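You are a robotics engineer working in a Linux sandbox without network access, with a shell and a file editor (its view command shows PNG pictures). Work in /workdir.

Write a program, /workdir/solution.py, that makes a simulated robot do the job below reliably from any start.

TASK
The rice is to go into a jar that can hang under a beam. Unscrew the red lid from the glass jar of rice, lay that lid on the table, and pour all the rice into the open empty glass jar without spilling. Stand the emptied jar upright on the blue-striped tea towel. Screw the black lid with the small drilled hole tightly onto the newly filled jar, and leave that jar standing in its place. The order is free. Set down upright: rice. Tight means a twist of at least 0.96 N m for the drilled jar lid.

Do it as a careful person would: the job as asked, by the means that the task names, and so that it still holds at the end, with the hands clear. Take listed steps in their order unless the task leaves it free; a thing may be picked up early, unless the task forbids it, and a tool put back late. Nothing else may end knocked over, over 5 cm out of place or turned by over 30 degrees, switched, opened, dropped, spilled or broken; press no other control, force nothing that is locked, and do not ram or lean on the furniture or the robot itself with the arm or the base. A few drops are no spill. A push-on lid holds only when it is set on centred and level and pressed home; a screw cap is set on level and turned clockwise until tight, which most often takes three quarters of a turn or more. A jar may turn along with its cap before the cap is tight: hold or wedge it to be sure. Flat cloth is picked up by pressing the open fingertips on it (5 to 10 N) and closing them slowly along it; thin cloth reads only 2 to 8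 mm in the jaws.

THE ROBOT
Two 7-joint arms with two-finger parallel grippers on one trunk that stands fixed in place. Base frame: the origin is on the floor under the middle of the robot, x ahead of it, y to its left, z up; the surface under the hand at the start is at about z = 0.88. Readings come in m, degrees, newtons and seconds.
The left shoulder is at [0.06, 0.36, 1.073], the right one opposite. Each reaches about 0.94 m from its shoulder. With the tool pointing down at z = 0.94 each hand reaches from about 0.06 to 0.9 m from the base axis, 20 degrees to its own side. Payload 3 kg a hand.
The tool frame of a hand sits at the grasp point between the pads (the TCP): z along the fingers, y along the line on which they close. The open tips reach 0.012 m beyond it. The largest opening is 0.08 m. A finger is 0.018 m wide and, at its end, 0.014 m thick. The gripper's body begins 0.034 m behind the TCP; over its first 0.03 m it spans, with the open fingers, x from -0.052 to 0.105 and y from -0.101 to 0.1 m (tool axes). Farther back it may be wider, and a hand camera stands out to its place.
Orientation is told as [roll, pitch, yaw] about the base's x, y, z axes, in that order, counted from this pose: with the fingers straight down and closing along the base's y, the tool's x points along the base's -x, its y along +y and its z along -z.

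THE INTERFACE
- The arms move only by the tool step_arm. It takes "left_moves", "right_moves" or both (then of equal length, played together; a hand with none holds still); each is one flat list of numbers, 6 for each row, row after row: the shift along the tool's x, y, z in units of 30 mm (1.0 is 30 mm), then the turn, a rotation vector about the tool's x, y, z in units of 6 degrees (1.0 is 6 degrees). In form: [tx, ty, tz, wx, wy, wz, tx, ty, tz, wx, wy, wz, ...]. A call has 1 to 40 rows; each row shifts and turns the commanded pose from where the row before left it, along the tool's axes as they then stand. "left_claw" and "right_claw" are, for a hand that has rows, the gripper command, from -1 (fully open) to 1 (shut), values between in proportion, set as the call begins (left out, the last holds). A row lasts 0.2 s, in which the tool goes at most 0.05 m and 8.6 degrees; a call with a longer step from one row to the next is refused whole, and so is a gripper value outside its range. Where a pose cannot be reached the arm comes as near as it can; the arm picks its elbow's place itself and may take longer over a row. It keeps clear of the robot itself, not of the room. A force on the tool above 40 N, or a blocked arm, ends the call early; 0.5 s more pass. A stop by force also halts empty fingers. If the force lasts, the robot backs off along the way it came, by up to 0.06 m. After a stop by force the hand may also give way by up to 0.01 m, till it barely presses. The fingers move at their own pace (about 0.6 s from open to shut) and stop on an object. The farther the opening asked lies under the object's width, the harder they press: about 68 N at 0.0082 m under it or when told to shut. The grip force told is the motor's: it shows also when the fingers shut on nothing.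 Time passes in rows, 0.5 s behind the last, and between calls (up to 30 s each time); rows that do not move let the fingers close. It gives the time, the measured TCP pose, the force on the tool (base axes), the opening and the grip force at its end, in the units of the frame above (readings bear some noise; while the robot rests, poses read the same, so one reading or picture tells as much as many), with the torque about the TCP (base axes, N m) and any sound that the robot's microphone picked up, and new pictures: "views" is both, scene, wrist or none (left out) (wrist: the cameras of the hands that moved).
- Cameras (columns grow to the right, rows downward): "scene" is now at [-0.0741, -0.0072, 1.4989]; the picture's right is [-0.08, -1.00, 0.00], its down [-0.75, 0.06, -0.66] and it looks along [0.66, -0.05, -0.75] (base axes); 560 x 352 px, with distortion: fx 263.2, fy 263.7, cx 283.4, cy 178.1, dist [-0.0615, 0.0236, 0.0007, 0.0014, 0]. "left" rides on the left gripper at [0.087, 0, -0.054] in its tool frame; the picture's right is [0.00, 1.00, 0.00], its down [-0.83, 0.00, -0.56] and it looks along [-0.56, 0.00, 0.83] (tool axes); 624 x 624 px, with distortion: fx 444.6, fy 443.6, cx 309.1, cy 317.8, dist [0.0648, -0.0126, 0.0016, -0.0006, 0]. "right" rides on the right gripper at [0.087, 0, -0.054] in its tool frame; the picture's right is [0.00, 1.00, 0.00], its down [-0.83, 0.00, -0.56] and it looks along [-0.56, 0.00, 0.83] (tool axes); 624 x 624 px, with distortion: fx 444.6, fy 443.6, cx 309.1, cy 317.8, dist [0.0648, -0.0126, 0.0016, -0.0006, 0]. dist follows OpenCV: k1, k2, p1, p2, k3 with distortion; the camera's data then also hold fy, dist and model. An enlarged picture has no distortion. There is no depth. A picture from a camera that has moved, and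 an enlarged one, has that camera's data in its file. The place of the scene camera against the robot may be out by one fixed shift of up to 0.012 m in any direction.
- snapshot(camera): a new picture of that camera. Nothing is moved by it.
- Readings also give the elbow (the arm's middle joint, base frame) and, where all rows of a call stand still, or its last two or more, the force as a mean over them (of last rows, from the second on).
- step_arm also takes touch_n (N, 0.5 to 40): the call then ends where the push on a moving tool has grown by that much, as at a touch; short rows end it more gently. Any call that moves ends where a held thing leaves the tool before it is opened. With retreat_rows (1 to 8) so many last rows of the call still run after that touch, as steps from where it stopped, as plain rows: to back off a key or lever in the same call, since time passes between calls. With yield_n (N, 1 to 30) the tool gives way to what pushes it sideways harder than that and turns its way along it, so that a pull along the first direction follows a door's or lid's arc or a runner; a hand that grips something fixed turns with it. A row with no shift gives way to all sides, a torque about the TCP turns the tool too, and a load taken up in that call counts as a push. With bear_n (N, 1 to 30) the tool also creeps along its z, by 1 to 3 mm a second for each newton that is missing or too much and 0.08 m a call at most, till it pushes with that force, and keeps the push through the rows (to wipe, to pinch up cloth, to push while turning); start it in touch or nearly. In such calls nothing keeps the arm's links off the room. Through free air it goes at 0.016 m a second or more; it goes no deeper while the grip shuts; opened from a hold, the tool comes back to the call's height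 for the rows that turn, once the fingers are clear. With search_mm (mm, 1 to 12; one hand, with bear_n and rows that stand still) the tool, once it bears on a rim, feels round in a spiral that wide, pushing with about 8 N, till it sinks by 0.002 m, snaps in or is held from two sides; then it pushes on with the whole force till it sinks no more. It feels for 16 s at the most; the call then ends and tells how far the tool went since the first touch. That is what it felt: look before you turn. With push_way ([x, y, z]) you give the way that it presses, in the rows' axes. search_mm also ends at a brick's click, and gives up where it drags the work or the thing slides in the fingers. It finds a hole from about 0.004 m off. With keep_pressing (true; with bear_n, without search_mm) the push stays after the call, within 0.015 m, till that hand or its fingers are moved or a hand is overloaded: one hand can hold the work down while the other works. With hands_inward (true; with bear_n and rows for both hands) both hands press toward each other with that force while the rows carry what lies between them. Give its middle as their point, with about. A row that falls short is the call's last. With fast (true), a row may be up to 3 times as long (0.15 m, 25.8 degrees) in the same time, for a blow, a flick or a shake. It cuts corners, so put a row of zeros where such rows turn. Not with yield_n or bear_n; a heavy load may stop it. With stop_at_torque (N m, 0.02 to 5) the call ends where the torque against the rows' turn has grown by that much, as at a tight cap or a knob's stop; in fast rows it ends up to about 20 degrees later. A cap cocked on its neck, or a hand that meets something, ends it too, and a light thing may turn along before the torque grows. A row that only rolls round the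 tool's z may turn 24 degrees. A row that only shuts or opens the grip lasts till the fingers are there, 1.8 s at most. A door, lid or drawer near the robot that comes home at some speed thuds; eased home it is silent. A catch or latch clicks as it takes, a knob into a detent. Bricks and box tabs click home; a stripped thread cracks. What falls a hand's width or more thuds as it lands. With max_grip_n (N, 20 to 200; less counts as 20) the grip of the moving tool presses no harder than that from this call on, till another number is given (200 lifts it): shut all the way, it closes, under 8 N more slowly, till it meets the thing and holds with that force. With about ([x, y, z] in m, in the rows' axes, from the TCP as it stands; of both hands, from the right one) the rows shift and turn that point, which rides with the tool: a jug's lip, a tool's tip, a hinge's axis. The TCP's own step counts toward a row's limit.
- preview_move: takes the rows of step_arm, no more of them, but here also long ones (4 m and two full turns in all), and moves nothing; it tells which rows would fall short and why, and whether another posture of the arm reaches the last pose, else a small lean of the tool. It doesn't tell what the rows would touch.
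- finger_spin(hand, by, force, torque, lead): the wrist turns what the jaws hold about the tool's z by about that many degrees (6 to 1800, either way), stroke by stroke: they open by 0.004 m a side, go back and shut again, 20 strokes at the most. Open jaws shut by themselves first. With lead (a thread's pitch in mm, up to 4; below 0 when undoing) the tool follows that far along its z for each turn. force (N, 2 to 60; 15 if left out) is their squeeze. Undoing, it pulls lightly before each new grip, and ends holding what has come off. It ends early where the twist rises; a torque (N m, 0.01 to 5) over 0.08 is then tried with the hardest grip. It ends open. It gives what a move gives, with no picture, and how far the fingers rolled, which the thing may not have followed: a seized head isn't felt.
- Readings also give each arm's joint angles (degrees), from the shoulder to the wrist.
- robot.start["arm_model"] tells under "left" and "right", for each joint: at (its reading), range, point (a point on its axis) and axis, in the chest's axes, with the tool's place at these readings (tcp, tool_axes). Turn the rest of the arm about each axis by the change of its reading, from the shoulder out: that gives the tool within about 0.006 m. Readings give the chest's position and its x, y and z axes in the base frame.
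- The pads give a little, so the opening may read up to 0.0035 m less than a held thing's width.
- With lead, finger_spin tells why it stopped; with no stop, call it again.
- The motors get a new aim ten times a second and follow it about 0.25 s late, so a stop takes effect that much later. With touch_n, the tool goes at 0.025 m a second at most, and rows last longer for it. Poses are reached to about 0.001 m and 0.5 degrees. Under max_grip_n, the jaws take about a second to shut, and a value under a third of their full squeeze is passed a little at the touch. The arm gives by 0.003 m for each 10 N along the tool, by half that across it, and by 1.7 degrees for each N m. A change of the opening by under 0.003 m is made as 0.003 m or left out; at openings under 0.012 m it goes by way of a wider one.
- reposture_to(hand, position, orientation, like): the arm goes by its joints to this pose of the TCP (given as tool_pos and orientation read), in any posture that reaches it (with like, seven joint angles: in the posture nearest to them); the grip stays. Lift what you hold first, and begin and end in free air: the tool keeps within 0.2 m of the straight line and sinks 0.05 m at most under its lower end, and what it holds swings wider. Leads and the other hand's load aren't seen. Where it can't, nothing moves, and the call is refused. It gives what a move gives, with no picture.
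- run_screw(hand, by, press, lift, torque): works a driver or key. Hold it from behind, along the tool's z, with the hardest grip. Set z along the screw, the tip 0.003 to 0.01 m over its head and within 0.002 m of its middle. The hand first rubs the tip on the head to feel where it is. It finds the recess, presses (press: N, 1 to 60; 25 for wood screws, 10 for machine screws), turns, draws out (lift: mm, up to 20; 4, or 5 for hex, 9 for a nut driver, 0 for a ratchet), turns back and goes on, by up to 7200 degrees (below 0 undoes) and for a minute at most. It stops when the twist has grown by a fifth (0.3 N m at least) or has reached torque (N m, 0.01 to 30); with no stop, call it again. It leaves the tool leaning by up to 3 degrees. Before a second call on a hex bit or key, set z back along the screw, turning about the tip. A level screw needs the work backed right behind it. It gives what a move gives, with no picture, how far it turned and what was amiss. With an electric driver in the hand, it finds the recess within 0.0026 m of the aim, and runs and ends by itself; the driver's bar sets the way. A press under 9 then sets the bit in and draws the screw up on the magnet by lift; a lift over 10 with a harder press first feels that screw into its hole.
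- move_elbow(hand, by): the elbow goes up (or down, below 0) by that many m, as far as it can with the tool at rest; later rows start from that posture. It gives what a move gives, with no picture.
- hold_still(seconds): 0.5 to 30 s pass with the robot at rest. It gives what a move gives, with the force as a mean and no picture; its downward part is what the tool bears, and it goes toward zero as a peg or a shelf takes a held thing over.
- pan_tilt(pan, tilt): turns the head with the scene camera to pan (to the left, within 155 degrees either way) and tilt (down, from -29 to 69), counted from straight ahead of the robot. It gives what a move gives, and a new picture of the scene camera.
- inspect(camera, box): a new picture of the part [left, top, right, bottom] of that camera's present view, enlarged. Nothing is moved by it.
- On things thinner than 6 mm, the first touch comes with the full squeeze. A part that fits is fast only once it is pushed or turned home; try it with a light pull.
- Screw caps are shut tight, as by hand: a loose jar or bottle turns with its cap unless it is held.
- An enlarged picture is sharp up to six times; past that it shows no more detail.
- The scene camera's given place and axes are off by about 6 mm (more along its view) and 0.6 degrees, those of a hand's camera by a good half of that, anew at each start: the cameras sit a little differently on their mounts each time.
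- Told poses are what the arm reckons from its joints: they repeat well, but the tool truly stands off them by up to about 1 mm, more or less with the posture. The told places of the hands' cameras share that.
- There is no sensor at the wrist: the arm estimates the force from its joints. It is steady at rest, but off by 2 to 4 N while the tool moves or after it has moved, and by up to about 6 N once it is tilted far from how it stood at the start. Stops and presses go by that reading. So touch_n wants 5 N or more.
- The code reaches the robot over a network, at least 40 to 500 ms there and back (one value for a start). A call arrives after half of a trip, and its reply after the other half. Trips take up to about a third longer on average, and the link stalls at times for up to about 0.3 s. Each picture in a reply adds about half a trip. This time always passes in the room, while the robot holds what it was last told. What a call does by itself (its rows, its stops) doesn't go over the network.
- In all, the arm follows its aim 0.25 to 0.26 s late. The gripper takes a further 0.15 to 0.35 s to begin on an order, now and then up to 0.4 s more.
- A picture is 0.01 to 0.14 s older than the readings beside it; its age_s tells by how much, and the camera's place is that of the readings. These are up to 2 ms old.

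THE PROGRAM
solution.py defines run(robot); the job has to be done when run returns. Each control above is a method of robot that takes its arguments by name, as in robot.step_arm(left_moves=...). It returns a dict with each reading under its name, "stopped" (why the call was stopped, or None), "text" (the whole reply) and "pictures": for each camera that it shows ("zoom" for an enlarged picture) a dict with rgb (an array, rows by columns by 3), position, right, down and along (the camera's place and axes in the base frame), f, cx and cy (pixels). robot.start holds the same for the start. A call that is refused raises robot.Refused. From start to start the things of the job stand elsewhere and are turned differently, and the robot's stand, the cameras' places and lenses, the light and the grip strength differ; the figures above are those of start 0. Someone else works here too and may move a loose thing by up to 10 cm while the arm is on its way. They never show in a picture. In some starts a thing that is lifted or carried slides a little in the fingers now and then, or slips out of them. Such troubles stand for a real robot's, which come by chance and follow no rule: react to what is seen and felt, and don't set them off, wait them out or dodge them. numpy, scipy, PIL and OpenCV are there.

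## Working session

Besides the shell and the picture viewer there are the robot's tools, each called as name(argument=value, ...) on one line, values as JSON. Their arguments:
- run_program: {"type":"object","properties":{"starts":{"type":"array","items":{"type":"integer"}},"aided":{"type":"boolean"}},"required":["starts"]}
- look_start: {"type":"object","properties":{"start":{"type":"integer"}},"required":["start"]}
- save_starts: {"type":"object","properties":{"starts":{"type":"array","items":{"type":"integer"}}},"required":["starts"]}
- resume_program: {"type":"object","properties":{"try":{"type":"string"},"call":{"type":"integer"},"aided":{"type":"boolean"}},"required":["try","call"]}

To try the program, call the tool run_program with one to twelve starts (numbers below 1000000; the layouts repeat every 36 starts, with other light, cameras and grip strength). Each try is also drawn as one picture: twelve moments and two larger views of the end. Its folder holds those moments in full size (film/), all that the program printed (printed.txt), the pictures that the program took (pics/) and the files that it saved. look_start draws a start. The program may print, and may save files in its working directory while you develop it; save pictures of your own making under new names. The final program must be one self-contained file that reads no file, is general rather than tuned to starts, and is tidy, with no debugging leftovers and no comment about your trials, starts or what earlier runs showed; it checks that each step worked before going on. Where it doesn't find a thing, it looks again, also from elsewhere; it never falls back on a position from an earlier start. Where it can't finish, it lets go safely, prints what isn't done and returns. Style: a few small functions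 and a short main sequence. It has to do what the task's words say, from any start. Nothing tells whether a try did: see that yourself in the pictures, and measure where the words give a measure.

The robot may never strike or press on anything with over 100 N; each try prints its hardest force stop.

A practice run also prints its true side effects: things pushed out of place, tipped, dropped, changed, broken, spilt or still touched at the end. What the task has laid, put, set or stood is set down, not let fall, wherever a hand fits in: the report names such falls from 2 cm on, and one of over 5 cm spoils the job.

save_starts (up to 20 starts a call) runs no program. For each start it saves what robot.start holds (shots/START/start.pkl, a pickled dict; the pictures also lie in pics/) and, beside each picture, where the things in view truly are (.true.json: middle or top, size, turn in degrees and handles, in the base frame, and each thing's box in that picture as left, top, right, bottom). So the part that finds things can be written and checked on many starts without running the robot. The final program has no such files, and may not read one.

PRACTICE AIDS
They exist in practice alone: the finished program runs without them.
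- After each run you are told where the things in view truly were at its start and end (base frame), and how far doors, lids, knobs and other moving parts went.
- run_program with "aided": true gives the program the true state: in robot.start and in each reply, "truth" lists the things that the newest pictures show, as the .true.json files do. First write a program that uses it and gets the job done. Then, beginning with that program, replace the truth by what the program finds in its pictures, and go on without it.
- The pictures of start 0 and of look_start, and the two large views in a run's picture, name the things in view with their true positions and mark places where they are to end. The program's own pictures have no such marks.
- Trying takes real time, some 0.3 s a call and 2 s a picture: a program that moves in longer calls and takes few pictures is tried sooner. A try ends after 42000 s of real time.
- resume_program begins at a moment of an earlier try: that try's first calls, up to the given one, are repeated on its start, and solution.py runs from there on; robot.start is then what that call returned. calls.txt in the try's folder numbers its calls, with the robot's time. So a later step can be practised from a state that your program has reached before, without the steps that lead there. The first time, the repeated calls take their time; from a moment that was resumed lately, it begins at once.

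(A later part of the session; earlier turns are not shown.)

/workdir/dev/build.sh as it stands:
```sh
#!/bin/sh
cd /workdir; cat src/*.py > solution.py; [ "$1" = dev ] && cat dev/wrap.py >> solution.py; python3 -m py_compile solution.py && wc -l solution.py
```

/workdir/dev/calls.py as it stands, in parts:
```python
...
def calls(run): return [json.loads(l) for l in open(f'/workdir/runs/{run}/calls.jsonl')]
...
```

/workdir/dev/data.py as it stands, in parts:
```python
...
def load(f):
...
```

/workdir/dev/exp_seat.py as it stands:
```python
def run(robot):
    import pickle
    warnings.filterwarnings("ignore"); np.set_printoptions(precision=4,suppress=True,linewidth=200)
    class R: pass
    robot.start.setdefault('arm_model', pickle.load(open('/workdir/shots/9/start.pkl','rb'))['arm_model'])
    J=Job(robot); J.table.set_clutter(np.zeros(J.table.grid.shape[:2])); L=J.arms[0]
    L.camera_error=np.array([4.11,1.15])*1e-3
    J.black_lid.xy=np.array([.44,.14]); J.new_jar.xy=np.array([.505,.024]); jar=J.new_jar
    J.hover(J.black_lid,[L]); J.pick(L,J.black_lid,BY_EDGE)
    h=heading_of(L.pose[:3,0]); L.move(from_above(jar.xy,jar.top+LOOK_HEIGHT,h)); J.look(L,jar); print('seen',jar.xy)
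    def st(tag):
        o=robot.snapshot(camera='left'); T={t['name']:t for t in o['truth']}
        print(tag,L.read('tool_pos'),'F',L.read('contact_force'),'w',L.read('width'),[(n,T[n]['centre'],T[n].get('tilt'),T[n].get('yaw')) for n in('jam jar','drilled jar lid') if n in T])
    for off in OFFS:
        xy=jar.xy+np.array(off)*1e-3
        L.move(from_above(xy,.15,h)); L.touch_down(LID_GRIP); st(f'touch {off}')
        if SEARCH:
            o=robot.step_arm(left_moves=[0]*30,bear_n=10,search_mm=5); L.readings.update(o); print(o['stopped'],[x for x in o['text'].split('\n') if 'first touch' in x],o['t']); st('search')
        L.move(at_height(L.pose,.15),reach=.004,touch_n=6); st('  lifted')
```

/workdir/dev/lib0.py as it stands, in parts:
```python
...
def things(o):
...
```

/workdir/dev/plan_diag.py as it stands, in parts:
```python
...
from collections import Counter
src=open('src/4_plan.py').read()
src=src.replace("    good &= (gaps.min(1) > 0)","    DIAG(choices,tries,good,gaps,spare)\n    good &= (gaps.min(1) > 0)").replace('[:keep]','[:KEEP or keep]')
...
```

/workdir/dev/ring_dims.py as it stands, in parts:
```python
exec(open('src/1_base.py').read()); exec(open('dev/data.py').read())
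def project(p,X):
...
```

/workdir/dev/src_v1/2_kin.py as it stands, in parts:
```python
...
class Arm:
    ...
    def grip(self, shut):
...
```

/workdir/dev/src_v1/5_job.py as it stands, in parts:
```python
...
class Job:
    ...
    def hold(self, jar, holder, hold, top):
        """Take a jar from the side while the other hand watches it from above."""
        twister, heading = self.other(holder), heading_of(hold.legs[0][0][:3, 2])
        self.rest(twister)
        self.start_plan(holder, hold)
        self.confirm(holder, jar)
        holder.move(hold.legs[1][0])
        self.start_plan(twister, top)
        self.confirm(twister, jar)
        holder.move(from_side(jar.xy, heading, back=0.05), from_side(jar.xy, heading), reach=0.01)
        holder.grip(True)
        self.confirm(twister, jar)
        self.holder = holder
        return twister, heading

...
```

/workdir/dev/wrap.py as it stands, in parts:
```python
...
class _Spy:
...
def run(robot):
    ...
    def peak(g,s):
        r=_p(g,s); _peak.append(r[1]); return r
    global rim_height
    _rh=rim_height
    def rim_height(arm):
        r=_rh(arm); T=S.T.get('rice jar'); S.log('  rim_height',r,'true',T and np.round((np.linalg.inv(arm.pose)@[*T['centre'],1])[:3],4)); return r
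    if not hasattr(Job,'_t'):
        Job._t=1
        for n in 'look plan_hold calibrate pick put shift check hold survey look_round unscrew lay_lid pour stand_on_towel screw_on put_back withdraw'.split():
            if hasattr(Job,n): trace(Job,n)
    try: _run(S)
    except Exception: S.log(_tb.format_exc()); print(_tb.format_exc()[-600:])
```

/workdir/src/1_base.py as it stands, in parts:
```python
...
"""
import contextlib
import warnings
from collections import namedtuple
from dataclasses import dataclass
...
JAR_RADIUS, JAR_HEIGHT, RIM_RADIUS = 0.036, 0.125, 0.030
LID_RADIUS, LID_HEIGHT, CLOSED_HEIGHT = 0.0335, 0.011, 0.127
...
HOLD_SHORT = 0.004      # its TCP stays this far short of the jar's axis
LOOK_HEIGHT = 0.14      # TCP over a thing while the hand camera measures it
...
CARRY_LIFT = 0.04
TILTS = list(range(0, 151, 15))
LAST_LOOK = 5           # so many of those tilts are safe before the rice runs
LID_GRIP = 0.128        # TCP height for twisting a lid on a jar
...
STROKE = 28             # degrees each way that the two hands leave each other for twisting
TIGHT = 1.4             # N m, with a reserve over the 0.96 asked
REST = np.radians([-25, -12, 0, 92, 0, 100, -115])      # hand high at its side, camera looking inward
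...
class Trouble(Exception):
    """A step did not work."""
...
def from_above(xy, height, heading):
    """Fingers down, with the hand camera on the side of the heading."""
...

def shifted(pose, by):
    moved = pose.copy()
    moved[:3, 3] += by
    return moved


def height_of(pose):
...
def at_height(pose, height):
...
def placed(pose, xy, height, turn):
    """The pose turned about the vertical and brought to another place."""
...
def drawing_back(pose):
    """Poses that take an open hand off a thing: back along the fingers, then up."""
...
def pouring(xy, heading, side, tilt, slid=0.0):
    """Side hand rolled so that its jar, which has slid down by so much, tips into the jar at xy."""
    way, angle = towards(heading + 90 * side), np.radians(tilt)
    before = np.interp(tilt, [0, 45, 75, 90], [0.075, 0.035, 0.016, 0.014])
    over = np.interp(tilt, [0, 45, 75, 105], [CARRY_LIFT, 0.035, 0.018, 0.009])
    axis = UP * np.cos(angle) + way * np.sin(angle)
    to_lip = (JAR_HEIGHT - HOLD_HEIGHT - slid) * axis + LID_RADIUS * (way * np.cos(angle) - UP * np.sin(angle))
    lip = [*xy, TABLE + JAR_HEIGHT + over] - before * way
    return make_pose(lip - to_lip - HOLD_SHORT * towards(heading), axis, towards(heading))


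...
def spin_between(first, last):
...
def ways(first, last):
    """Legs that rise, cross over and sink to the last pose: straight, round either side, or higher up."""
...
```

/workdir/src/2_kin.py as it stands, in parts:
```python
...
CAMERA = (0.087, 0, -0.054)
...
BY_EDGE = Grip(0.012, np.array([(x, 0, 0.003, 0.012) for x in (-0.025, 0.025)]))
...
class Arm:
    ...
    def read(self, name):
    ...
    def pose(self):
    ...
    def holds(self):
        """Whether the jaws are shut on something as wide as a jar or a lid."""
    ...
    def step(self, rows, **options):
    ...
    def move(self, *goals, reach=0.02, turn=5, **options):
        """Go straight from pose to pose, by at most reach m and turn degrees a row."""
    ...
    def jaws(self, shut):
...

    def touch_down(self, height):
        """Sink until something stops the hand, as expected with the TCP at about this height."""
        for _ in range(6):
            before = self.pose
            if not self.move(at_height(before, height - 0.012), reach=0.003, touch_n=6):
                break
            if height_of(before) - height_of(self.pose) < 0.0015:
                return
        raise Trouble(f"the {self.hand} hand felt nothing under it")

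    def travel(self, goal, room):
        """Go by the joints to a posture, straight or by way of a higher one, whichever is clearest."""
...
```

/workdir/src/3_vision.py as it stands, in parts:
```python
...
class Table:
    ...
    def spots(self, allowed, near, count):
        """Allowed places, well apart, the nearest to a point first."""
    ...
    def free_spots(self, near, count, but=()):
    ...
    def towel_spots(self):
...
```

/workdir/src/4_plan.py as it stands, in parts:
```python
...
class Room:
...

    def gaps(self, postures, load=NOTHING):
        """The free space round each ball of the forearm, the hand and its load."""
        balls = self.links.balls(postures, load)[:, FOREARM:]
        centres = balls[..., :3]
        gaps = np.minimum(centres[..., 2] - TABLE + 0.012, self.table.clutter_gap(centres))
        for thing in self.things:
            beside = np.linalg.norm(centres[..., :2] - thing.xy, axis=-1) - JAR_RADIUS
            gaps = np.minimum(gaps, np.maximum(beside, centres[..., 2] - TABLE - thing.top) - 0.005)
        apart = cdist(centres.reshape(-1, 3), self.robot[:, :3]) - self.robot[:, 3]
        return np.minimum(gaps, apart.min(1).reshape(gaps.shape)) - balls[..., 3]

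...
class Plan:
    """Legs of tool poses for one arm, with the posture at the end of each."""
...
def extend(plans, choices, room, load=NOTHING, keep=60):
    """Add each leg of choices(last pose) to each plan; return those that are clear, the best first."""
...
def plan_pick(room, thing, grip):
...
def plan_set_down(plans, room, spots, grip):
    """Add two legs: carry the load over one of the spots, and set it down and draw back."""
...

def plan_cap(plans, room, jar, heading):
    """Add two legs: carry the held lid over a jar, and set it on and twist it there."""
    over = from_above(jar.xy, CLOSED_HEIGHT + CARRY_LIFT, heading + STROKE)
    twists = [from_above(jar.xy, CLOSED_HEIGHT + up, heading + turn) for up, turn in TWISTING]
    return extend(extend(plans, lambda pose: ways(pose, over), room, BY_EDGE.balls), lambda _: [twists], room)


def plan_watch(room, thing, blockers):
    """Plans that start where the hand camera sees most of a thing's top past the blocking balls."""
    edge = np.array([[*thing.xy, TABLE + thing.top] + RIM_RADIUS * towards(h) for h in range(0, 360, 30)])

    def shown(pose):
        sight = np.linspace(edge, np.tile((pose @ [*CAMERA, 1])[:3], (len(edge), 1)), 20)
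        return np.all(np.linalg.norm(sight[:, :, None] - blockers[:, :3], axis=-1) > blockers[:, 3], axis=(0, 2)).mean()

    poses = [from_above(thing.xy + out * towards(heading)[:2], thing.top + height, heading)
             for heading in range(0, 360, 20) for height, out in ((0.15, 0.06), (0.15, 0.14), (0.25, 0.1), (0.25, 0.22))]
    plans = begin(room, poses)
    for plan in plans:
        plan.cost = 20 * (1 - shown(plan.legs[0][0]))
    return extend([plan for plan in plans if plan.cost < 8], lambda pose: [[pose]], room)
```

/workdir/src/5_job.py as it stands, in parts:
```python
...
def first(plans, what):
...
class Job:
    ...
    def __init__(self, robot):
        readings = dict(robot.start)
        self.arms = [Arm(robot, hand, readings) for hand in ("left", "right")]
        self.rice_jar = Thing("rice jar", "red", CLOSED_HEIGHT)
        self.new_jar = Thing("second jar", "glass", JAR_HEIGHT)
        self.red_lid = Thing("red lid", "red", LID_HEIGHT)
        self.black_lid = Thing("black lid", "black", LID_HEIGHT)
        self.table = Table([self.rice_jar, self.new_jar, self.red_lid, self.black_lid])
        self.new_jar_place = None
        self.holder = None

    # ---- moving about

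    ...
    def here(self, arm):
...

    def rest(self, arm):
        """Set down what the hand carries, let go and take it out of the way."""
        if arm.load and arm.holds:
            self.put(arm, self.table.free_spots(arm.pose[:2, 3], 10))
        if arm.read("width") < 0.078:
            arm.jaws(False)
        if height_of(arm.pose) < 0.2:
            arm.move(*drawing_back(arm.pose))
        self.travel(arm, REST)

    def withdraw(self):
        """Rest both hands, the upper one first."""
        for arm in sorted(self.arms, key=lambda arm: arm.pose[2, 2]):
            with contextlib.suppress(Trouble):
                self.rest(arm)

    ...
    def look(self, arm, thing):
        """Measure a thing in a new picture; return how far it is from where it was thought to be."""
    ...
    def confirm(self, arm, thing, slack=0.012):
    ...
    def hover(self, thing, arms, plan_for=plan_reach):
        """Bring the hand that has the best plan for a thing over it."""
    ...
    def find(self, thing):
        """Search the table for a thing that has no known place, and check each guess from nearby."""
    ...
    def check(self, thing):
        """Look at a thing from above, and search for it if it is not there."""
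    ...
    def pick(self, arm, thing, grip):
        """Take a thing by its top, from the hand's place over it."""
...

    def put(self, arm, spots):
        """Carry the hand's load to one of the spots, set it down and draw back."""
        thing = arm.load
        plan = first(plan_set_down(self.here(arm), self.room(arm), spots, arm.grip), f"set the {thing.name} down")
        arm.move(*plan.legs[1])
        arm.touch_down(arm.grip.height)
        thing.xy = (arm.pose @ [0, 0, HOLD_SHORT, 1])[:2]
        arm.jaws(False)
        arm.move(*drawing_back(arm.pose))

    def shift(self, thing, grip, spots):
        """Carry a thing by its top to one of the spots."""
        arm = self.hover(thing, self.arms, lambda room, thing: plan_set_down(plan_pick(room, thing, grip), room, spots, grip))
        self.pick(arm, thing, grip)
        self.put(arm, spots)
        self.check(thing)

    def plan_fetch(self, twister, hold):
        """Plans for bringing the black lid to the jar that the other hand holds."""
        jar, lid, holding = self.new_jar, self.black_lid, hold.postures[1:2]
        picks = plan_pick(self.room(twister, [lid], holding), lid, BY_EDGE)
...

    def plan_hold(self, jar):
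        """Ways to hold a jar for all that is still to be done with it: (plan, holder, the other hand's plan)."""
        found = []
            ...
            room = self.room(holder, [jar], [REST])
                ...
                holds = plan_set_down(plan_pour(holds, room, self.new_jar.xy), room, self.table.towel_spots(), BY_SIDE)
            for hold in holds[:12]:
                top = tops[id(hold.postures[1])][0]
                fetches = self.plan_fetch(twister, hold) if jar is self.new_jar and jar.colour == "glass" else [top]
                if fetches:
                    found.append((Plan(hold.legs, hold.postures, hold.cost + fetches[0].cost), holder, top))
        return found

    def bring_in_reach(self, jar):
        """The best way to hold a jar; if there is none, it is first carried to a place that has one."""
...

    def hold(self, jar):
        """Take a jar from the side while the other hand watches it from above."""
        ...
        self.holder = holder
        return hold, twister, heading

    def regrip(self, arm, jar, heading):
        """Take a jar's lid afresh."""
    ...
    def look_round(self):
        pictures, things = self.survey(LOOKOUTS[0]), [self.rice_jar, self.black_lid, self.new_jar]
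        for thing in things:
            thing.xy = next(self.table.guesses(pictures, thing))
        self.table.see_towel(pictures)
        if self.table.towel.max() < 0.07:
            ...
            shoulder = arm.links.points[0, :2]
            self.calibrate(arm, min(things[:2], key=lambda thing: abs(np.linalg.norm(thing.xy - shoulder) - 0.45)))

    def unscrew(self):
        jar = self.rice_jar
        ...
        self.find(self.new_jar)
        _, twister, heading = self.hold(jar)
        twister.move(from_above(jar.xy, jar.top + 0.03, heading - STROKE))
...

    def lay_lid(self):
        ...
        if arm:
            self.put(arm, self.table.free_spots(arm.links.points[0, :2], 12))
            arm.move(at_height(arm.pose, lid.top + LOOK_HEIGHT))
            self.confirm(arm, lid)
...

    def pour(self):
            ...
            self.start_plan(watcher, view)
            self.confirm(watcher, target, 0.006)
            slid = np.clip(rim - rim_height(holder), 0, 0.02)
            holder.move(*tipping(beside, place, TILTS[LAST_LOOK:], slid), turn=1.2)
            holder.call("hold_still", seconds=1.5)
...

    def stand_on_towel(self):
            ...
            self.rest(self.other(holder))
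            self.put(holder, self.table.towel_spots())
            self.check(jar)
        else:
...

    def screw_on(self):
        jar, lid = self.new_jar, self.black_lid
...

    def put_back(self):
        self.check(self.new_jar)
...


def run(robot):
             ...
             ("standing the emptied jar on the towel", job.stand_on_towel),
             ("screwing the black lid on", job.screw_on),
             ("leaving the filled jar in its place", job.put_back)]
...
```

resume_program(try="023_start45", call=147, aided=true)

```text
start 45: the program ran to its end; ended at 325 s after 53 calls; force stops 0; side effects: jar a/cap is still touched; picture: runs/026_start45/film.png
truly, at the start (base frame, m): rice jar middle [0.396, -0.384, 0.942], turned 161.0 degrees; jam jar middle [0.505, 0.024, 0.942], turned 62.0 degrees; tea towel middle [0.772, 0.199, 0.881], its own corners [[0.588, 0.329, 0.882], [0.586, 0.086, 0.881], [0.947, 0.077, 0.882], [0.95, 0.32, 0.882]], 100% lying open; jar lid middle [0.396, -0.384, 1.001], turned 161.0 degrees; drilled jar lid middle [0.44, 0.14, 0.885], turned -90.0 degrees; drill driver chuck middle [0.713, -0.505, 1.098], turned to 0.0 degrees (shut 0.0, open 360.0); gear slider middle [0.664, -0.591, 1.133], slid to 0.0 (shut 0.0, open 0.01)
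truly, at the end (base frame, m): rice jar middle [0.682, 0.205, 0.944], turned -165.0 degrees; jam jar middle [0.504, 0.026, 0.942], turned 61.0 degrees; tea towel middle [0.772, 0.199, 0.881], its own corners [[0.588, 0.329, 0.882], [0.586, 0.086, 0.881], [0.947, 0.077, 0.882], [0.95, 0.32, 0.882]], 100% lying open; drilled jar lid middle [0.505, 0.029, 1.023], turned -92.0 degrees; timber block middle [0.64, -0.21, 0.902], turned -86.0 degrees; drill driver direction switch middle [0.667, -0.576, 1.062], slid to 0.004 (shut -0.004, open 0.004); drill driver chuck middle [0.713, -0.505, 1.098], turned to 0.0 degrees (shut 0.0, open 360.0); drill driver middle [0.66, -0.586, 1.017], turned 55.0 degrees; drill driver trigger middle [0.68, -0.563, 1.043], slid to -0.0 (shut 0.0, open 0.009)
truly, parts that move: drill driver chuck turns from 0 (shut) to 360 (open) degrees: 0 at the start, 0 to 0 on the way, 0 at the end; gear slider slides from 0 (shut) to 10 (open) mm: 0 at the start, 0 to 0 on the way, 0 at the end; drill driver direction switch slides from -4 (shut) to 4 (open) mm: 4 at the start, 4 to 4 on the way, 4 at the end; drill driver trigger slides from 0 (shut) to 9 (open) mm: -0 at the start, -0 to -0 on the way, -0 at the end; drill driver battery release turns from 0 (shut) to 10 (open) degrees: -0 at the start, -0 to -0 on the way, -0 at the end
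seen [0.5045 0.0255]
touch (0, 0) [0.5053 0.0256 1.0111] F [ 3.2 -0.8 -0.6] w 0.0683 [('jam jar', [0.505, 0.024, 0.943], 0, 62.0), ('drilled jar lid', [0.505, 0.024, 1.005], 0, -90.0)]
  lifted [0.5048 0.025  1.0299] F [ 1.6 -1.2 -2.2] w 0.0683 [('jam jar', [0.505, 0.025, 0.942], 0, 62.0), ('drilled jar lid', [0.505, 0.024, 1.023], 0, -90.0)]
touch (1.5, 0) [0.5055 0.0251 1.0108] F [ 0.9 -0.9  0.6] w 0.0683 [('jam jar', [0.506, 0.024, 0.943], 0, 62.0), ('drilled jar lid', [0.506, 0.024, 1.005], 0, -90.0)]
  lifted [0.5058 0.0257 1.03  ] F [ 1.  -2.  -0.8] w 0.0683 [('jam jar', [0.506, 0.024, 0.942], 0, 62.0), ('drilled jar lid', [0.506, 0.025, 1.024], 0, -90.0)]
touch (0, 2) [0.5054 0.028  1.011 ] F [ 3.   0.  -0.5] w 0.0683 [('jam jar', [0.505, 0.027, 0.943], 0, 62.0), ('drilled jar lid', [0.505, 0.027, 1.005], 0, -92.0)]
  lifted [0.5049 0.0274 1.0303] F [0.9 1.9 0. ] w 0.0683 [('jam jar', [0.504, 0.026, 0.942], 0, 61.0), ('drilled jar lid', [0.505, 0.026, 1.024], 0, -92.0)]
touch (-2.5, 0) [0.5022 0.0255 1.0168] F [ 1.3 -0.8 -0.8] w 0.0683 [('jam jar', [0.504, 0.026, 0.942], 0, 61.0), ('drilled jar lid', [0.502, 0.024, 1.01], 0, -92.0)]
  lifted [0.5021 0.0259 1.0295] F [ 1.6 -1.  -0.9] w 0.0683 [('jam jar', [0.504, 0.026, 0.942], 0, 61.0), ('drilled jar lid', [0.502, 0.025, 1.023], 0, -92.0)]
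touch (0, -3) [0.5042 0.0218 1.0168] F [ 1.7 -0.2  0.4] w 0.0683 [('jam jar', [0.504, 0.026, 0.942], 0, 61.0), ('drilled jar lid', [0.504, 0.021, 1.01], 0, -92.0)]
  lifted [0.5042 0.0221 1.0302] F [ 2.5 -1.7 -0.3] w 0.0683 [('jam jar', [0.504, 0.026, 0.942], 0, 61.0), ('drilled jar lid', [0.504, 0.021, 1.024], 0, -92.0)]
touch (3.5, 0) [0.5077 0.0257 1.017 ] F [ 1.9 -0.2  1.1] w 0.0683 [('jam jar', [0.504, 0.026, 0.942], 0, 61.0), ('drilled jar lid', [0.508, 0.025, 1.011], 0, -92.0)]
  lifted [0.5078 0.0256 1.0294] F [ 1.4  0.6 -0.2] w 0.0683 [('jam jar', [0.504, 0.026, 0.942], 0, 61.0), ('drilled jar lid', [0.508, 0.024, 1.023], 0, -92.0)]
touch (0, 4.5) [0.505  0.0295 1.0169] F [2.4 0.  0.8] w 0.0683 [('jam jar', [0.504, 0.026, 0.942], 0, 61.0), ('drilled jar lid', [0.505, 0.028, 1.011], 0, -92.0)]
  lifted [0.5048 0.0302 1.0297] F [ 2.6 -0.3 -0.8] w 0.0683 [('jam jar', [0.504, 0.026, 0.942], 0, 61.0), ('drilled jar lid', [0.505, 0.029, 1.023], 0, -92.0)]
```

```bash
cd /workdir && cat src/*.py dev/exp_seat.py > solution.py; echo "OFFS=[(0,0),(-3,0),(0,-3.5),(4,0),(0,5)]; SEARCH=1" >> solution.py; sed -i 's/xy=jar.xy+np.array(off)\*1e-3/L.move(from_above(jar.xy,jar.top+LOOK_HEIGHT,h)); J.look(L,jar); xy=jar.xy+np.array(off)*1e-3/' solution.py
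```

```text
(no output)
```

resume_program(try="023_start45", call=147, aided=true)

```text
start 45: the program crashed; ended at 310 s after 22 calls; force stops 0; side effects: jar a was pushed out of place; jar a/cap is still touched; picture: runs/027_start45/film.png
truly, at the start (base frame, m): rice jar middle [0.396, -0.384, 0.942], turned 161.0 degrees; jam jar middle [0.505, 0.024, 0.942], turned 62.0 degrees; tea towel middle [0.772, 0.199, 0.881], its own corners [[0.588, 0.329, 0.882], [0.586, 0.086, 0.881], [0.947, 0.077, 0.882], [0.95, 0.32, 0.882]], 100% lying open; jar lid middle [0.396, -0.384, 1.001], turned 161.0 degrees; drilled jar lid middle [0.44, 0.14, 0.885], turned -90.0 degrees; drill driver chuck middle [0.713, -0.505, 1.098], turned to 0.0 degrees (shut 0.0, open 360.0); gear slider middle [0.664, -0.591, 1.133], slid to 0.0 (shut 0.0, open 0.01)
truly, at the end (base frame, m): rice jar middle [0.682, 0.205, 0.944], turned -165.0 degrees; jam jar middle [0.504, 0.025, 1.077], turned 76.0 degrees; tea towel middle [0.772, 0.199, 0.881], its own corners [[0.588, 0.329, 0.882], [0.586, 0.086, 0.881], [0.947, 0.077, 0.882], [0.95, 0.32, 0.882]], 100% lying open; drilled jar lid middle [0.504, 0.025, 1.139], turned -90.0 degrees; drill driver direction switch middle [0.667, -0.576, 1.062], slid to 0.004 (shut -0.004, open 0.004); drill driver chuck middle [0.713, -0.505, 1.098], turned to 0.0 degrees (shut 0.0, open 360.0); drill driver middle [0.66, -0.586, 1.017], turned 55.0 degrees; drill driver trigger middle [0.68, -0.563, 1.043], slid to -0.0 (shut 0.0, open 0.009); timber block middle [0.64, -0.21, 0.902], turned -86.0 degrees
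truly, parts that move: drill driver chuck turns from 0 (shut) to 360 (open) degrees: 0 at the start, 0 to 0 on the way, 0 at the end; gear slider slides from 0 (shut) to 10 (open) mm: 0 at the start, 0 to 0 on the way, 0 at the end; drill driver direction switch slides from -4 (shut) to 4 (open) mm: 4 at the start, 4 to 4 on the way, 4 at the end; drill driver trigger slides from 0 (shut) to 9 (open) mm: -0 at the start, -0 to -0 on the way, -0 at the end
seen [0.5045 0.0255]
touch (0, 0) [0.5036 0.0252 1.011 ] F [1.8 1.1 0.7] w 0.0683 [('jam jar', [0.504, 0.024, 0.943], 0, 62.0), ('drilled jar lid', [0.504, 0.024, 1.005], 0, -90.0)]
None ['the left tool went since the first touch: [-0.0042, 0.0037, -0.0003]'] 305.8
search [0.4996 0.0289 1.0106] F [-0.8 -4.8  8.3] w 0.0683 [('jam jar', [0.499, 0.027, 0.943], 0, 79.0), ('drilled jar lid', [0.5, 0.028, 1.004], 0, -87.0)]
  lifted [0.4993 0.031  1.0268] F [ 1.1 -0.4 -3.1] w 0.0683 [('jam jar', [0.499, 0.03, 0.959], 0, 79.0), ('drilled jar lid', [0.499, 0.03, 1.02], 0, -87.0)]
Traceback (most recent call last):
  File "solution.py", line 1025, in run
    L.move(from_above(jar.xy,jar.top+LOOK_HEIGHT,h)); J.look(L,jar); xy=jar.xy+np.array(off)*1e-3
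                                                      ~~~~~~^^^^^^^
  File "solution.py", line 722, in look
    raise Trouble(f"the {thing.name} is not where it was")
<run_path>.Trouble: the second jar is not where it was
```

```bash
cd /workdir && cat src/*.py dev/exp_seat.py > solution.py; echo "OFFS=[(-3.5,0)]; SEARCH=1" >> solution.py
```

```text
(no output)
```

resume_program(try="023_start45", call=147, aided=true)

```text
start 45: the program ran to its end; ended at 305 s after 18 calls; force stops 0; side effects: jar a/cap is still touched; picture: runs/028_start45/film.png
truly, at the start (base frame, m): rice jar middle [0.396, -0.384, 0.942], turned 161.0 degrees; jam jar middle [0.505, 0.024, 0.942], turned 62.0 degrees; tea towel middle [0.772, 0.199, 0.881], its own corners [[0.588, 0.329, 0.882], [0.586, 0.086, 0.881], [0.947, 0.077, 0.882], [0.95, 0.32, 0.882]], 100% lying open; jar lid middle [0.396, -0.384, 1.001], turned 161.0 degrees; drilled jar lid middle [0.44, 0.14, 0.885], turned -90.0 degrees; drill driver chuck middle [0.713, -0.505, 1.098], turned to 0.0 degrees (shut 0.0, open 360.0); gear slider middle [0.664, -0.591, 1.133], slid to 0.0 (shut 0.0, open 0.01)
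truly, at the end (base frame, m): rice jar middle [0.682, 0.205, 0.944], turned -165.0 degrees; jam jar middle [0.505, 0.02, 0.942], turned 61.0 degrees; tea towel middle [0.772, 0.199, 0.881], its own corners [[0.588, 0.329, 0.882], [0.586, 0.086, 0.881], [0.947, 0.077, 0.882], [0.95, 0.32, 0.882]], 100% lying open; drilled jar lid middle [0.505, 0.019, 1.024], turned -90.0 degrees; timber block middle [0.64, -0.21, 0.902], turned -86.0 degrees; drill driver direction switch middle [0.667, -0.576, 1.062], slid to 0.004 (shut -0.004, open 0.004); drill driver chuck middle [0.713, -0.505, 1.098], turned to 0.0 degrees (shut 0.0, open 360.0); drill driver middle [0.66, -0.586, 1.017], turned 55.0 degrees; drill driver trigger middle [0.68, -0.563, 1.043], slid to -0.0 (shut 0.0, open 0.009); wood screw middle [0.614, -0.4, 0.887], turned 16.0 degrees
truly, parts that move: drill driver chuck turns from 0 (shut) to 360 (open) degrees: 0 at the start, 0 to 0 on the way, 0 at the end; gear slider slides from 0 (shut) to 10 (open) mm: 0 at the start, 0 to 0 on the way, 0 at the end; drill driver direction switch slides from -4 (shut) to 4 (open) mm: 4 at the start, 4 to 4 on the way, 4 at the end; drill driver trigger slides from 0 (shut) to 9 (open) mm: -0 at the start, -0 to -0 on the way, -0 at the end
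seen [0.5045 0.0255]
touch (-3.5, 0) [0.5015 0.0261 1.0168] F [ 2.1 -0.9  1.5] w 0.0683 [('jam jar', [0.505, 0.024, 0.942], 0, 62.0), ('drilled jar lid', [0.502, 0.025, 1.01], 1, -90.0)]
stopped in row 5 (left hand): it sank and bears again, or is held from two sides; the commanded pose is now the measured one ['the left tool went since the first touch: [0.0032, -0.0053, -0.0056]'] 303.4
search [0.5052 0.0203 1.0111] F [0.6 1.9 0. ] w 0.0683 [('jam jar', [0.505, 0.019, 0.943], 0, 61.0), ('drilled jar lid', [0.505, 0.019, 1.005], 0, -90.0)]
  lifted [0.5052 0.0202 1.0303] F [ 1.6 -1.  -0.2] w 0.0683 [('jam jar', [0.505, 0.02, 0.942], 0, 61.0), ('drilled jar lid', [0.505, 0.019, 1.024], 0, -90.0)]
```

```bash
cd /workdir && cat src/*.py dev/exp_seat.py > solution.py; echo "OFFS=[(2,-4)]; SEARCH=1" >> solution.py
```

```text
(no output)
```

resume_program(try="023_start45", call=147, aided=true)

```text
start 45: the program ran to its end; ended at 296 s after 18 calls; force stops 0; side effects: jar a/cap is still touched; picture: runs/029_start45/film.png
truly, at the start (base frame, m): rice jar middle [0.396, -0.384, 0.942], turned 161.0 degrees; jam jar middle [0.505, 0.024, 0.942], turned 62.0 degrees; tea towel middle [0.772, 0.199, 0.881], its own corners [[0.588, 0.329, 0.882], [0.586, 0.086, 0.881], [0.947, 0.077, 0.882], [0.95, 0.32, 0.882]], 100% lying open; jar lid middle [0.396, -0.384, 1.001], turned 161.0 degrees; drilled jar lid middle [0.44, 0.14, 0.885], turned -90.0 degrees; drill driver chuck middle [0.713, -0.505, 1.098], turned to 0.0 degrees (shut 0.0, open 360.0); gear slider middle [0.664, -0.591, 1.133], slid to 0.0 (shut 0.0, open 0.01)
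truly, at the end (base frame, m): rice jar middle [0.682, 0.205, 0.944], turned -165.0 degrees; jam jar middle [0.509, 0.023, 0.942], turned 61.0 degrees; tea towel middle [0.772, 0.199, 0.881], its own corners [[0.588, 0.329, 0.882], [0.586, 0.086, 0.881], [0.947, 0.077, 0.882], [0.95, 0.32, 0.882]], 100% lying open; drilled jar lid middle [0.51, 0.023, 1.022], turned -88.0 degrees; timber block middle [0.64, -0.21, 0.902], turned -86.0 degrees; drill driver direction switch middle [0.667, -0.576, 1.062], slid to 0.004 (shut -0.004, open 0.004); drill driver chuck middle [0.713, -0.505, 1.098], turned to 0.0 degrees (shut 0.0, open 360.0); drill driver middle [0.66, -0.586, 1.017], turned 55.0 degrees; drill driver trigger middle [0.68, -0.563, 1.043], slid to -0.0 (shut 0.0, open 0.009)
truly, parts that move: drill driver chuck turns from 0 (shut) to 360 (open) degrees: 0 at the start, 0 to 0 on the way, 0 at the end; gear slider slides from 0 (shut) to 10 (open) mm: 0 at the start, 0 to 0 on the way, 0 at the end; drill driver direction switch slides from -4 (shut) to 4 (open) mm: 4 at the start, 4 to 4 on the way, 4 at the end; drill driver trigger slides from 0 (shut) to 9 (open) mm: -0 at the start, -0 to -0 on the way, -0 at the end
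seen [0.5045 0.0255]
touch (2, -4) [0.5071 0.0215 1.0177] F [ 1.6 -1.3  0.1] w 0.0683 [('jam jar', [0.505, 0.024, 0.942], 0, 62.0), ('drilled jar lid', [0.507, 0.02, 1.01], 1, -90.0)]
stopped in row 5 (left hand): it sank and bears again, or is held from two sides; the commanded pose is now the measured one ['the left tool went since the first touch: [0.0027, 0.0028, -0.0058]'] 294.4
search [0.5099 0.0241 1.0118] F [0.7 0.5 0.3] w 0.0683 [('jam jar', [0.509, 0.023, 0.943], 0, 61.0), ('drilled jar lid', [0.51, 0.023, 1.005], 0, -88.0)]
  lifted [0.5098 0.0239 1.029 ] F [ 2.7  0.3 -0.3] w 0.0683 [('jam jar', [0.509, 0.023, 0.942], 0, 61.0), ('drilled jar lid', [0.51, 0.023, 1.022], 0, -88.0)]
```

```bash
cd /workdir && cp -r src dev/src_v2 && python3 - <<'E'
import re
def sub(f,a,b,n=1):
    s=open(f).read(); assert s.count(a)>=1,(f,a); open(f,'w').write(s.replace(a,b) if n==0 else s.replace(a,b,n))
B,K,V,P,J=['src/'+x for x in('1_base.py','2_kin.py','3_vision.py','4_plan.py','5_job.py')]
sub(B,"TILTS = list(range(0, 151, 15))","TILTS = list(range(0, 166, 15))")
sub(B,"""np.interp(tilt, [0, 45, 75, 90], [0.075, 0.035, 0.016, 0.014])""","""np.interp(tilt, [0, 45, 75, 135, 165], [0.075, 0.035, 0.016, 0.014, 0.02])""")
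sub(B,"""np.interp(tilt, [0, 45, 75, 105], [CARRY_LIFT, 0.035, 0.018, 0.009])""","""np.interp(tilt, [0, 45, 75, 105, 135, 165], [CARRY_LIFT, 0.035, 0.018, 0.009, 0.009, 0.022])""")
sub(K,"""    def touch_down(self""","""    def seat(self):
        \"\"\"Feel round with the lid in the jaws till it sinks over the jar's neck.\"\"\"
        with contextlib.suppress(Trouble):
            self.step(np.zeros((5, 6)), bear_n=10, search_mm=5)

    def touch_down(self""")
s=open(P).read(); i=s.index("def plan_cap"); j=s.index("def plan_watch")
s=s[:i]+'''def plan_cap(plans, room, jar):
    """Add two legs: carry the held lid to where the hand camera measures a jar, and sink onto that."""
    def carry(pose):
        return [way for turn in range(-90, 91, 30) for way in ways(pose, placed(pose, jar.xy, jar.top + LOOK_HEIGHT, turn))]

    return extend(extend(plans[:30], carry, room, BY_EDGE.balls), lambda pose: [[at_height(pose, LID_GRIP)]], room)


'''+s[j:]
s=s.replace("(0.25, 0.1), (0.25, 0.22))]","(0.25, 0.1), (0.25, 0.22), (0.25, 0.33))]")
open(P,'w').write(s)
s=open(J).read()
def cut(a,b,new):
    global s
    i=s.index(a); j=s.index(b,i); s=s[:i]+new+s[j:]
cut("    def rest(","    def withdraw",'''    def rest(self, arm):
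        """Set down what the hand carries, let go and take it out of the way."""
        if arm.load:
            with contextlib.suppress(Trouble):
                self.carry(arm, self.table.free_spots(arm.pose[:2, 3], 10))
        if arm.load:
            self.set_down(arm)
        if arm.read("width") < 0.078:
            arm.jaws(False)
        if height_of(arm.pose) < 0.2:
            arm.move(*drawing_back(arm.pose))
        self.travel(arm, REST)

''')
s=s.replace("""            with contextlib.suppress(Trouble):
                self.rest(arm)""","""            with contextlib.suppress(Trouble, arm.robot.Refused):
                self.rest(arm)""")
cut("    def put(","    def shift",'''    def carry(self, arm, spots):
        """Bring the hand's load over one of the spots."""
        plans = plan_set_down(self.here(arm), self.room(arm), spots, arm.grip)
        arm.move(*first(plans, f"set the {arm.load.name} down").legs[1])

    def set_down(self, arm):
        arm.touch_down(arm.grip.height)
        arm.load.xy = (arm.pose @ [0, 0, HOLD_SHORT, 1])[:2]
        arm.jaws(False)
        arm.move(*drawing_back(arm.pose))

''')
s=s.replace("        self.put(arm, spots)\n","        self.carry(arm, spots)\n        self.set_down(arm)\n")
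s=s.replace("            self.put(arm, self.table.free_spots(arm.links.points[0, :2], 12))\n","            self.carry(arm, self.table.free_spots(arm.links.points[0, :2], 12))\n            self.set_down(arm)\n")
s=s.replace("            self.put(holder, self.table.towel_spots())\n","            self.carry(holder, self.table.towel_spots())\n            self.set_down(holder)\n")
cut("    def plan_fetch","    def plan_hold","")
cut("            for hold in holds[:12]:","    def bring_in_reach",'''            for hold in holds[:12]:
                top = tops[id(hold.postures[1])][0]
                found.append((Plan(hold.legs, hold.postures, hold.cost + top.cost), holder, top))
        return found

''')
s=s.replace("return hold, twister, heading","return twister, heading").replace("_, twister, heading = self.hold(jar)","twister, heading = self.hold(jar)")
s=s.replace("""        for thing in things:
            self.check(thing)
""","""        for thing in things[:2]:
            self.check(thing)
""").replace("""- shoulder) - 0.45)))
""","""- shoulder) - 0.45)))
        self.check(self.new_jar)
""")
s=s.replace("""            self.confirm(watcher, target, 0.006)
            slid = np.clip(rim - rim_height(holder), 0, 0.02)
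""","""            self.confirm(watcher, target)
            place, slid = target.xy, np.clip(rim - rim_height(holder), 0, 0.02)
""")
cut("    def screw_on","    def put_back",'''    def set_lid_on(self):
        jar, lid = self.new_jar, self.black_lid
        jar.colour, jar.top = "glass", JAR_HEIGHT
        self.find(jar)
        self.find(lid)
        arm = self.hover(lid, self.arms, lambda room, lid: plan_cap(plan_pick(room, lid, BY_EDGE), room.without(jar), jar))
        self.pick(arm, lid, BY_EDGE)
        arm.move(*first(plan_cap(self.here(arm), self.room(arm, [jar]), jar), "bring the black lid").legs[1])
        self.confirm(arm, jar, 0.03)
        arm.move(placed(arm.pose, jar.xy, jar.top + 0.03, 0))
        arm.touch_down(LID_GRIP)
        if height_of(arm.pose) > LID_GRIP + 0.006:
            arm.seat()
        arm.jaws(False)
        jar.colour, jar.top = "black", CLOSED_HEIGHT
        arm.move(at_height(arm.pose, jar.top + LOOK_HEIGHT))
        self.look(arm, jar)

    def tighten(self):
        jar = self.new_jar
        twister, heading = self.hold(jar)
        twister.move(from_above(jar.xy, jar.top + 0.03, heading + STROKE))
        for stroke in range(9):
            self.regrip(twister, jar, heading + STROKE)
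            if stroke == 4:
                twister.seat()
            start, slack = twister.pose, self.holder.read("wrist_torque")[2]
            stopped = twister.step([[0, 0, 0, 0, 0, STROKE / 84]] * 28, bear_n=8, stop_at_torque=TIGHT)
            self.screwed += np.degrees(spin_between(twister.pose, start)[2])
            if self.screwed > 75 and (stopped or abs(self.holder.read("wrist_torque")[2] - slack) > 1.15):
                return self.withdraw()
        raise Trouble("the black lid does not get tight")

''')
s=s.replace("        self.holder = None\n","        self.holder = None\n        self.screwed = 0.0\n")
s=s.replace("""             ("screwing the black lid on", job.screw_on),""","""             ("setting the black lid on", job.set_lid_on),
             ("tightening the black lid", job.tighten),""")
open(J,'w').write(s)
sub(P,"""    def gaps(self""","""    def without(self, thing):
        room = copy.copy(self)
        room.things = [other for other in self.things if other is not thing]
        return room

    def gaps(self""")
sub(B,"import contextlib\n","import contextlib\nimport copy\n")
sub('dev/wrap.py',"pick put shift","pick carry set_down shift"); sub('dev/wrap.py',"screw_on","set_lid_on tighten")
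E
cat dev/plan_all.py
```

```text
exec(open('/workdir/dev/off.py').read())
def job_synth(s):
    r=Fake(); r.start=pickle.load(open(f'/workdir/shots/{s}/start.pkl','rb')); J=Job(r); L=layout(s); T=J.table
    J.rice_jar.xy,J.new_jar.xy,J.black_lid.xy=L['rice'],L['jam'],L['lid']
    a=L['ang']; R=np.array([[np.cos(a),-np.sin(a)],[np.sin(a),np.cos(a)]]); p=(T.grid[...,:2]-L['towel'])@R+[.672,.2]; H=np.zeros(p.shape[:2])
    box=lambda cx,cy,hx,hy:(abs(p[...,0]-cx)<hx)&(abs(p[...,1]-cy)<hy)
    for cx,cy,hx,hy,h in ((.54,-.21,.055,.105,.1),(.53,-.4,.05,.05,.05),(.56,-.586,.08,.08,.27),(.78,-.22,.06,.11,.08)): H[box(cx,cy,hx,hy)]=h
    T.set_clutter(H); tw=box(.672,.21,.18,.115); T.towel=inside(tw,.01); T.free=inside((H==0)&~tw&box(.57,-.15,.4,.49),.01)
    for a in J.arms: a.readings[a.hand+'_joint angles']=np.degrees(REST)
    return J
def solve(J,jar):
    out=''; w=J.plan_hold(jar)
    if not w:
        home=jar.xy
        for i,jar.xy in enumerate(J.table.free_spots(EASY_PLACE,8,[jar])):
            w=J.plan_hold(jar)
            if w: break
        spot=jar.xy; jar.xy=home; ok=[a.hand[0]+'%.0f'%p.cost for a in J.arms for room in [J.room(a,[jar],[REST])] for p in plan_set_down(plan_pick(room,jar,BY_NECK),room,[spot],BY_NECK)[:1]]; jar.xy=spot
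        out+=f' MOVE{i} {spot} {ok}'
    n=len(w); w=best(w,'') if w else None
    return w,out+' | '+('%s az %4d %4.1f (%d)'%(w[1].hand[0],heading_of(w[0].legs[0][0][:3,2]),w[0].cost,n) if w else 'NONE')
if __name__=='__main__':
  for s in map(int,sys.argv[1:]):
    J=job_synth(s); t=time.time(); w,out=solve(J,J.rice_jar)
    if w:
        holder=w[1]; J.rice_jar.xy=None; room=J.room(holder); plans=plan_set_down(plan_pour([Plan([w[0].legs[1][-1:]],[w[0].postures[1]])],room,J.new_jar.xy),room,J.table.towel_spots(),BY_SIDE)
        for i,p in enumerate(plans):
            v=J.plan_view(J.other(holder),J.new_jar,p)
            if v: break
        out+=' view %d/%d %s'%(i,len(plans),v and '%.1f'%v[0].cost)+' top z %.2f %.2f'%tuple(max(q[2,3] for q in p.legs[k])-.942 for k in (1,3))
        J.rice_jar.xy=p.legs[3][-1][:2,3]; J.rice_jar.top=JAR_HEIGHT
    print(f'{s:2d}',out,solve(J,J.new_jar)[1],'%.0fs'%(time.time()-t),flush=True)
```

```bash
cd /workdir && nproc; export OMP_NUM_THREADS=1 OPENBLAS_NUM_THREADS=1; (python3 dev/plan_all.py $(seq 0 17) > dev/pa1.txt 2>&1 &  python3 dev/plan_all.py $(seq 18 35) > dev/pa2.txt 2>&1; wait); cat dev/pa1.txt dev/pa2.txt
```

```text
2
Still running in the background as job /tmp/bash_jobs.1000/527cfceb8ea4 (pid 4903).
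```

```bash
cd /workdir && sleep 120; cat dev/pa1.txt dev/pa2.txt
```

```text
 0  MOVE7 [ 0.35 -0.17] ['r13'] | NONE  | l az  -45 16.6 (7) 34s
 1  MOVE7 [ 0.29 -0.22] ['r13'] | NONE  | l az -120 13.2 (12) 26s
 2  MOVE7 [ 0.41 -0.24] ['l10', 'r10'] | NONE  | l az -149 11.5 (22) 27s
 3  MOVE7 [0.55 0.08] ['r12'] | NONE  | l az    0 11.7 (12) 62s
 4  MOVE7 [ 0.4  -0.22] ['l9', 'r10'] | NONE  | l az  -45 14.4 (14) 35s
 5  MOVE7 [ 0.35 -0.25] ['l6', 'r9'] | NONE  | l az   14 11.7 (15) 24s
 6  MOVE7 [ 0.28 -0.18] ['l7', 'r11'] | NONE  | l az    0 12.4 (18) 20s
 7  MOVE7 [ 0.53 -0.15] ['l9', 'r9'] | NONE  | l az -120 12.2 (15) 58s
 8  MOVE7 [0.37 0.02] ['l8', 'r9'] | NONE  | l az -120 11.6 (12) 35s
 9  MOVE7 [ 0.42 -0.22] ['r9'] | NONE  | l az -149 12.3 (22) 44s
10  MOVE7 [ 0.29 -0.03] ['l10', 'r10'] | NONE  | r az   59 15.3 (15) 37s
11  MOVE7 [ 0.3  -0.12] ['r10'] | NONE  | l az -149 13.0 (12) 26s
12  MOVE7 [ 0.4  -0.22] ['r10'] | NONE  | l az  -45 15.5 (12) 28s
13  MOVE7 [ 0.69 -0.19] ['r8'] | NONE  | l az  -90 12.4 (23) 51s
14  MOVE7 [ 0.49 -0.01] ['l10', 'r13'] | NONE  | l az   29 12.4 (24) 28s
15  MOVE7 [ 0.28 -0.17] ['l8', 'r14'] | NONE  | l az    0 12.4 (19) 18s
16  MOVE7 [0.47 0.02] ['l11', 'r17'] | NONE  | l az  -14 11.7 (12) 52s
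17  MOVE7 [ 0.52 -0.03] ['r14'] | NONE  | l az   29 12.5 (24) 24s
18  MOVE7 [0.48 0.16] ['l9', 'r9'] | NONE  MOVE0 [ 0.56 -0.08] ['r8'] | r az  105 11.4 (24) 76s
19  MOVE7 [ 0.46 -0.25] ['l11', 'r11'] | NONE  | l az    0 11.5 (20) 32s
20  MOVE7 [ 0.33 -0.18] ['r10'] | NONE  | l az -135 11.4 (15) 36s
21  MOVE7 [ 0.3  -0.04] ['l14'] | NONE  MOVE0 [ 0.42 -0.1 ] ['l8', 'r9'] | l az -105 14.6 (7) 42s
22  MOVE7 [ 0.37 -0.21] ['l8', 'r14'] | NONE  | l az  180 13.8 (9) 30s
23  MOVE7 [ 0.53 -0.03] ['l12', 'r14'] | NONE  | l az   29 12.4 (24) 23s
24  MOVE7 [ 0.35 -0.05] ['l7', 'r9'] | NONE  | l az   29 12.4 (24) 51s
25  MOVE7 [0.41 0.02] ['l12', 'r18'] | NONE  | l az -120 11.6 (12) 37s
26  MOVE7 [ 0.29 -0.11] ['l8', 'r14'] | NONE  | l az   29 12.7 (24) 29s
27  MOVE7 [0.41 0.08] ['l14', 'r16'] | NONE  | l az    0 11.8 (19) 29s
28  MOVE7 [0.54 0.08] ['r10'] | NONE  | r az  135 11.4 (24) 32s
29  MOVE7 [ 0.4  -0.22] ['l7', 'r8'] | NONE  | l az   29 12.0 (24) 22s
30  MOVE7 [ 0.26 -0.07] ['r13'] | NONE  | l az -135 11.4 (12) 20s
31  MOVE7 [ 0.52 -0.03] ['l6', 'r6'] | NONE  | l az  -14 11.6 (13) 47s
32  MOVE7 [0.49 0.02] ['l6', 'r6'] | NONE  | r az  119 12.4 (21) 31s
33  MOVE7 [ 0.32 -0.22] ['l9', 'r13'] | NONE  | l az -105 13.5 (12) 30s
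34  MOVE7 [ 0.3 -0.1] ['l8', 'r9'] | NONE  | l az -120 15.9 (8) 46s
35  MOVE7 [ 0.53 -0.03] ['l14', 'r13'] | NONE  | l az -135 12.4 (24) 33s
```

```bash
cd /workdir && cat > dev/t15.py <<'E'
exec(open('/workdir/dev/off.py').read())
import json
C=[json.loads(l) for l in open('runs/023_start41/calls.jsonl')]
snaps=[c for c in C if c['name']=='snapshot']; pics=[p for p in sorted(glob.glob('runs/023_start41/pics/*.png')) if '/000' not in p]
out=[]
for name in ('156_right','194_right','164_right'):
    i=[k for k,p in enumerate(pics) if name in p][0]; c=snaps[i]; P=load(pics[i]); im=np.ascontiguousarray(cv2.resize(P['rgb'],None,fx=4,fy=4,interpolation=cv2.INTER_CUBIC))
    R=Rotation.from_euler('xyz',c['left_orientation'],degrees=True).as_matrix()*[-1,1,-1]
    for ball,col in (((*CAMERA,.02),(255,0,0)),((.092,0,-.062,.02),(0,255,0))):
        r=R@ball[:3]+c['left_tool_pos']-P['position']; d=r@P['along']; x,y=r@P['right']/d,r@P['down']/d; k=1+.0648*(x*x+y*y); u,v=4*(P['cx']+P['f']*x*k),4*(P['cy']+P['f']*y*k)
        cv2.circle(im,(int(u),int(v)),int(4*P['f']*ball[3]/d),col,2)
    im=cv2.copyMakeBorder(im,250,250,250,250,0); out.append(im[int(v):int(v)+500,int(u):int(u)+500])
cv2.imwrite('dev/v.png',np.hstack(out)[...,::-1])
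E
python3 dev/t15.py
```

```text
Traceback (most recent call last):
  File "/workdir/dev/t15.py", line 8, in <module>
    R=Rotation.from_euler('xyz',c['left_orientation'],degrees=True).as_matrix()*[-1,1,-1]
                                ~^^^^^^^^^^^^^^^^^^^^
KeyError: 'left_orientation'
```

View /workdir/dev/v.png

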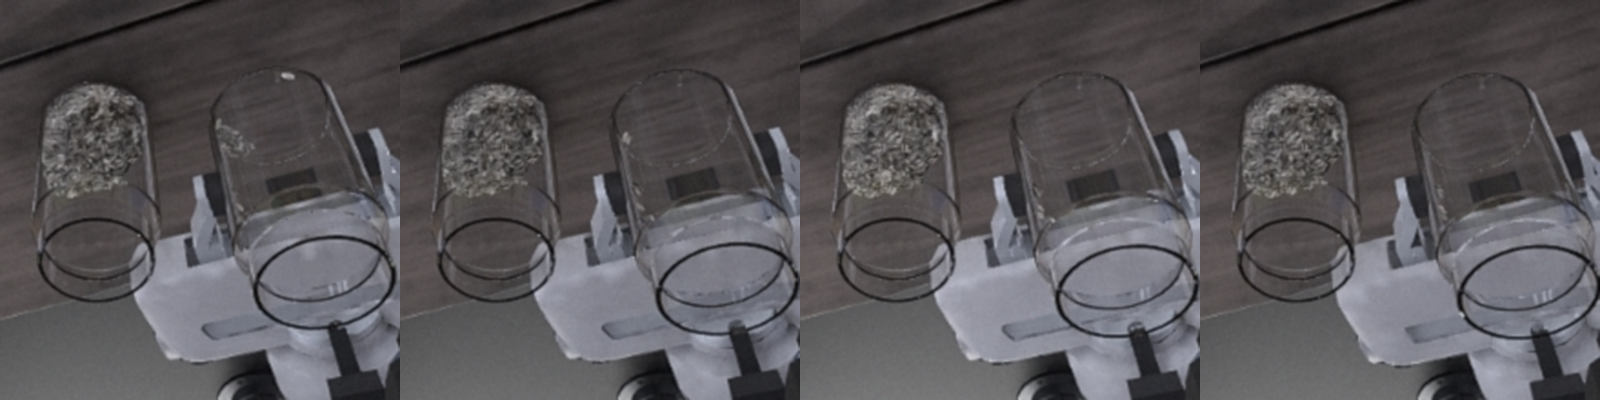

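```bash
cd /workdir && sed -i "s/c=snaps\[i\];/c=[x for x in C if x['n']<=snaps[i]['n'] and 'left_orientation' in x][-1];/" dev/t15.py && python3 dev/t15.py
```

```text
(no output)
```

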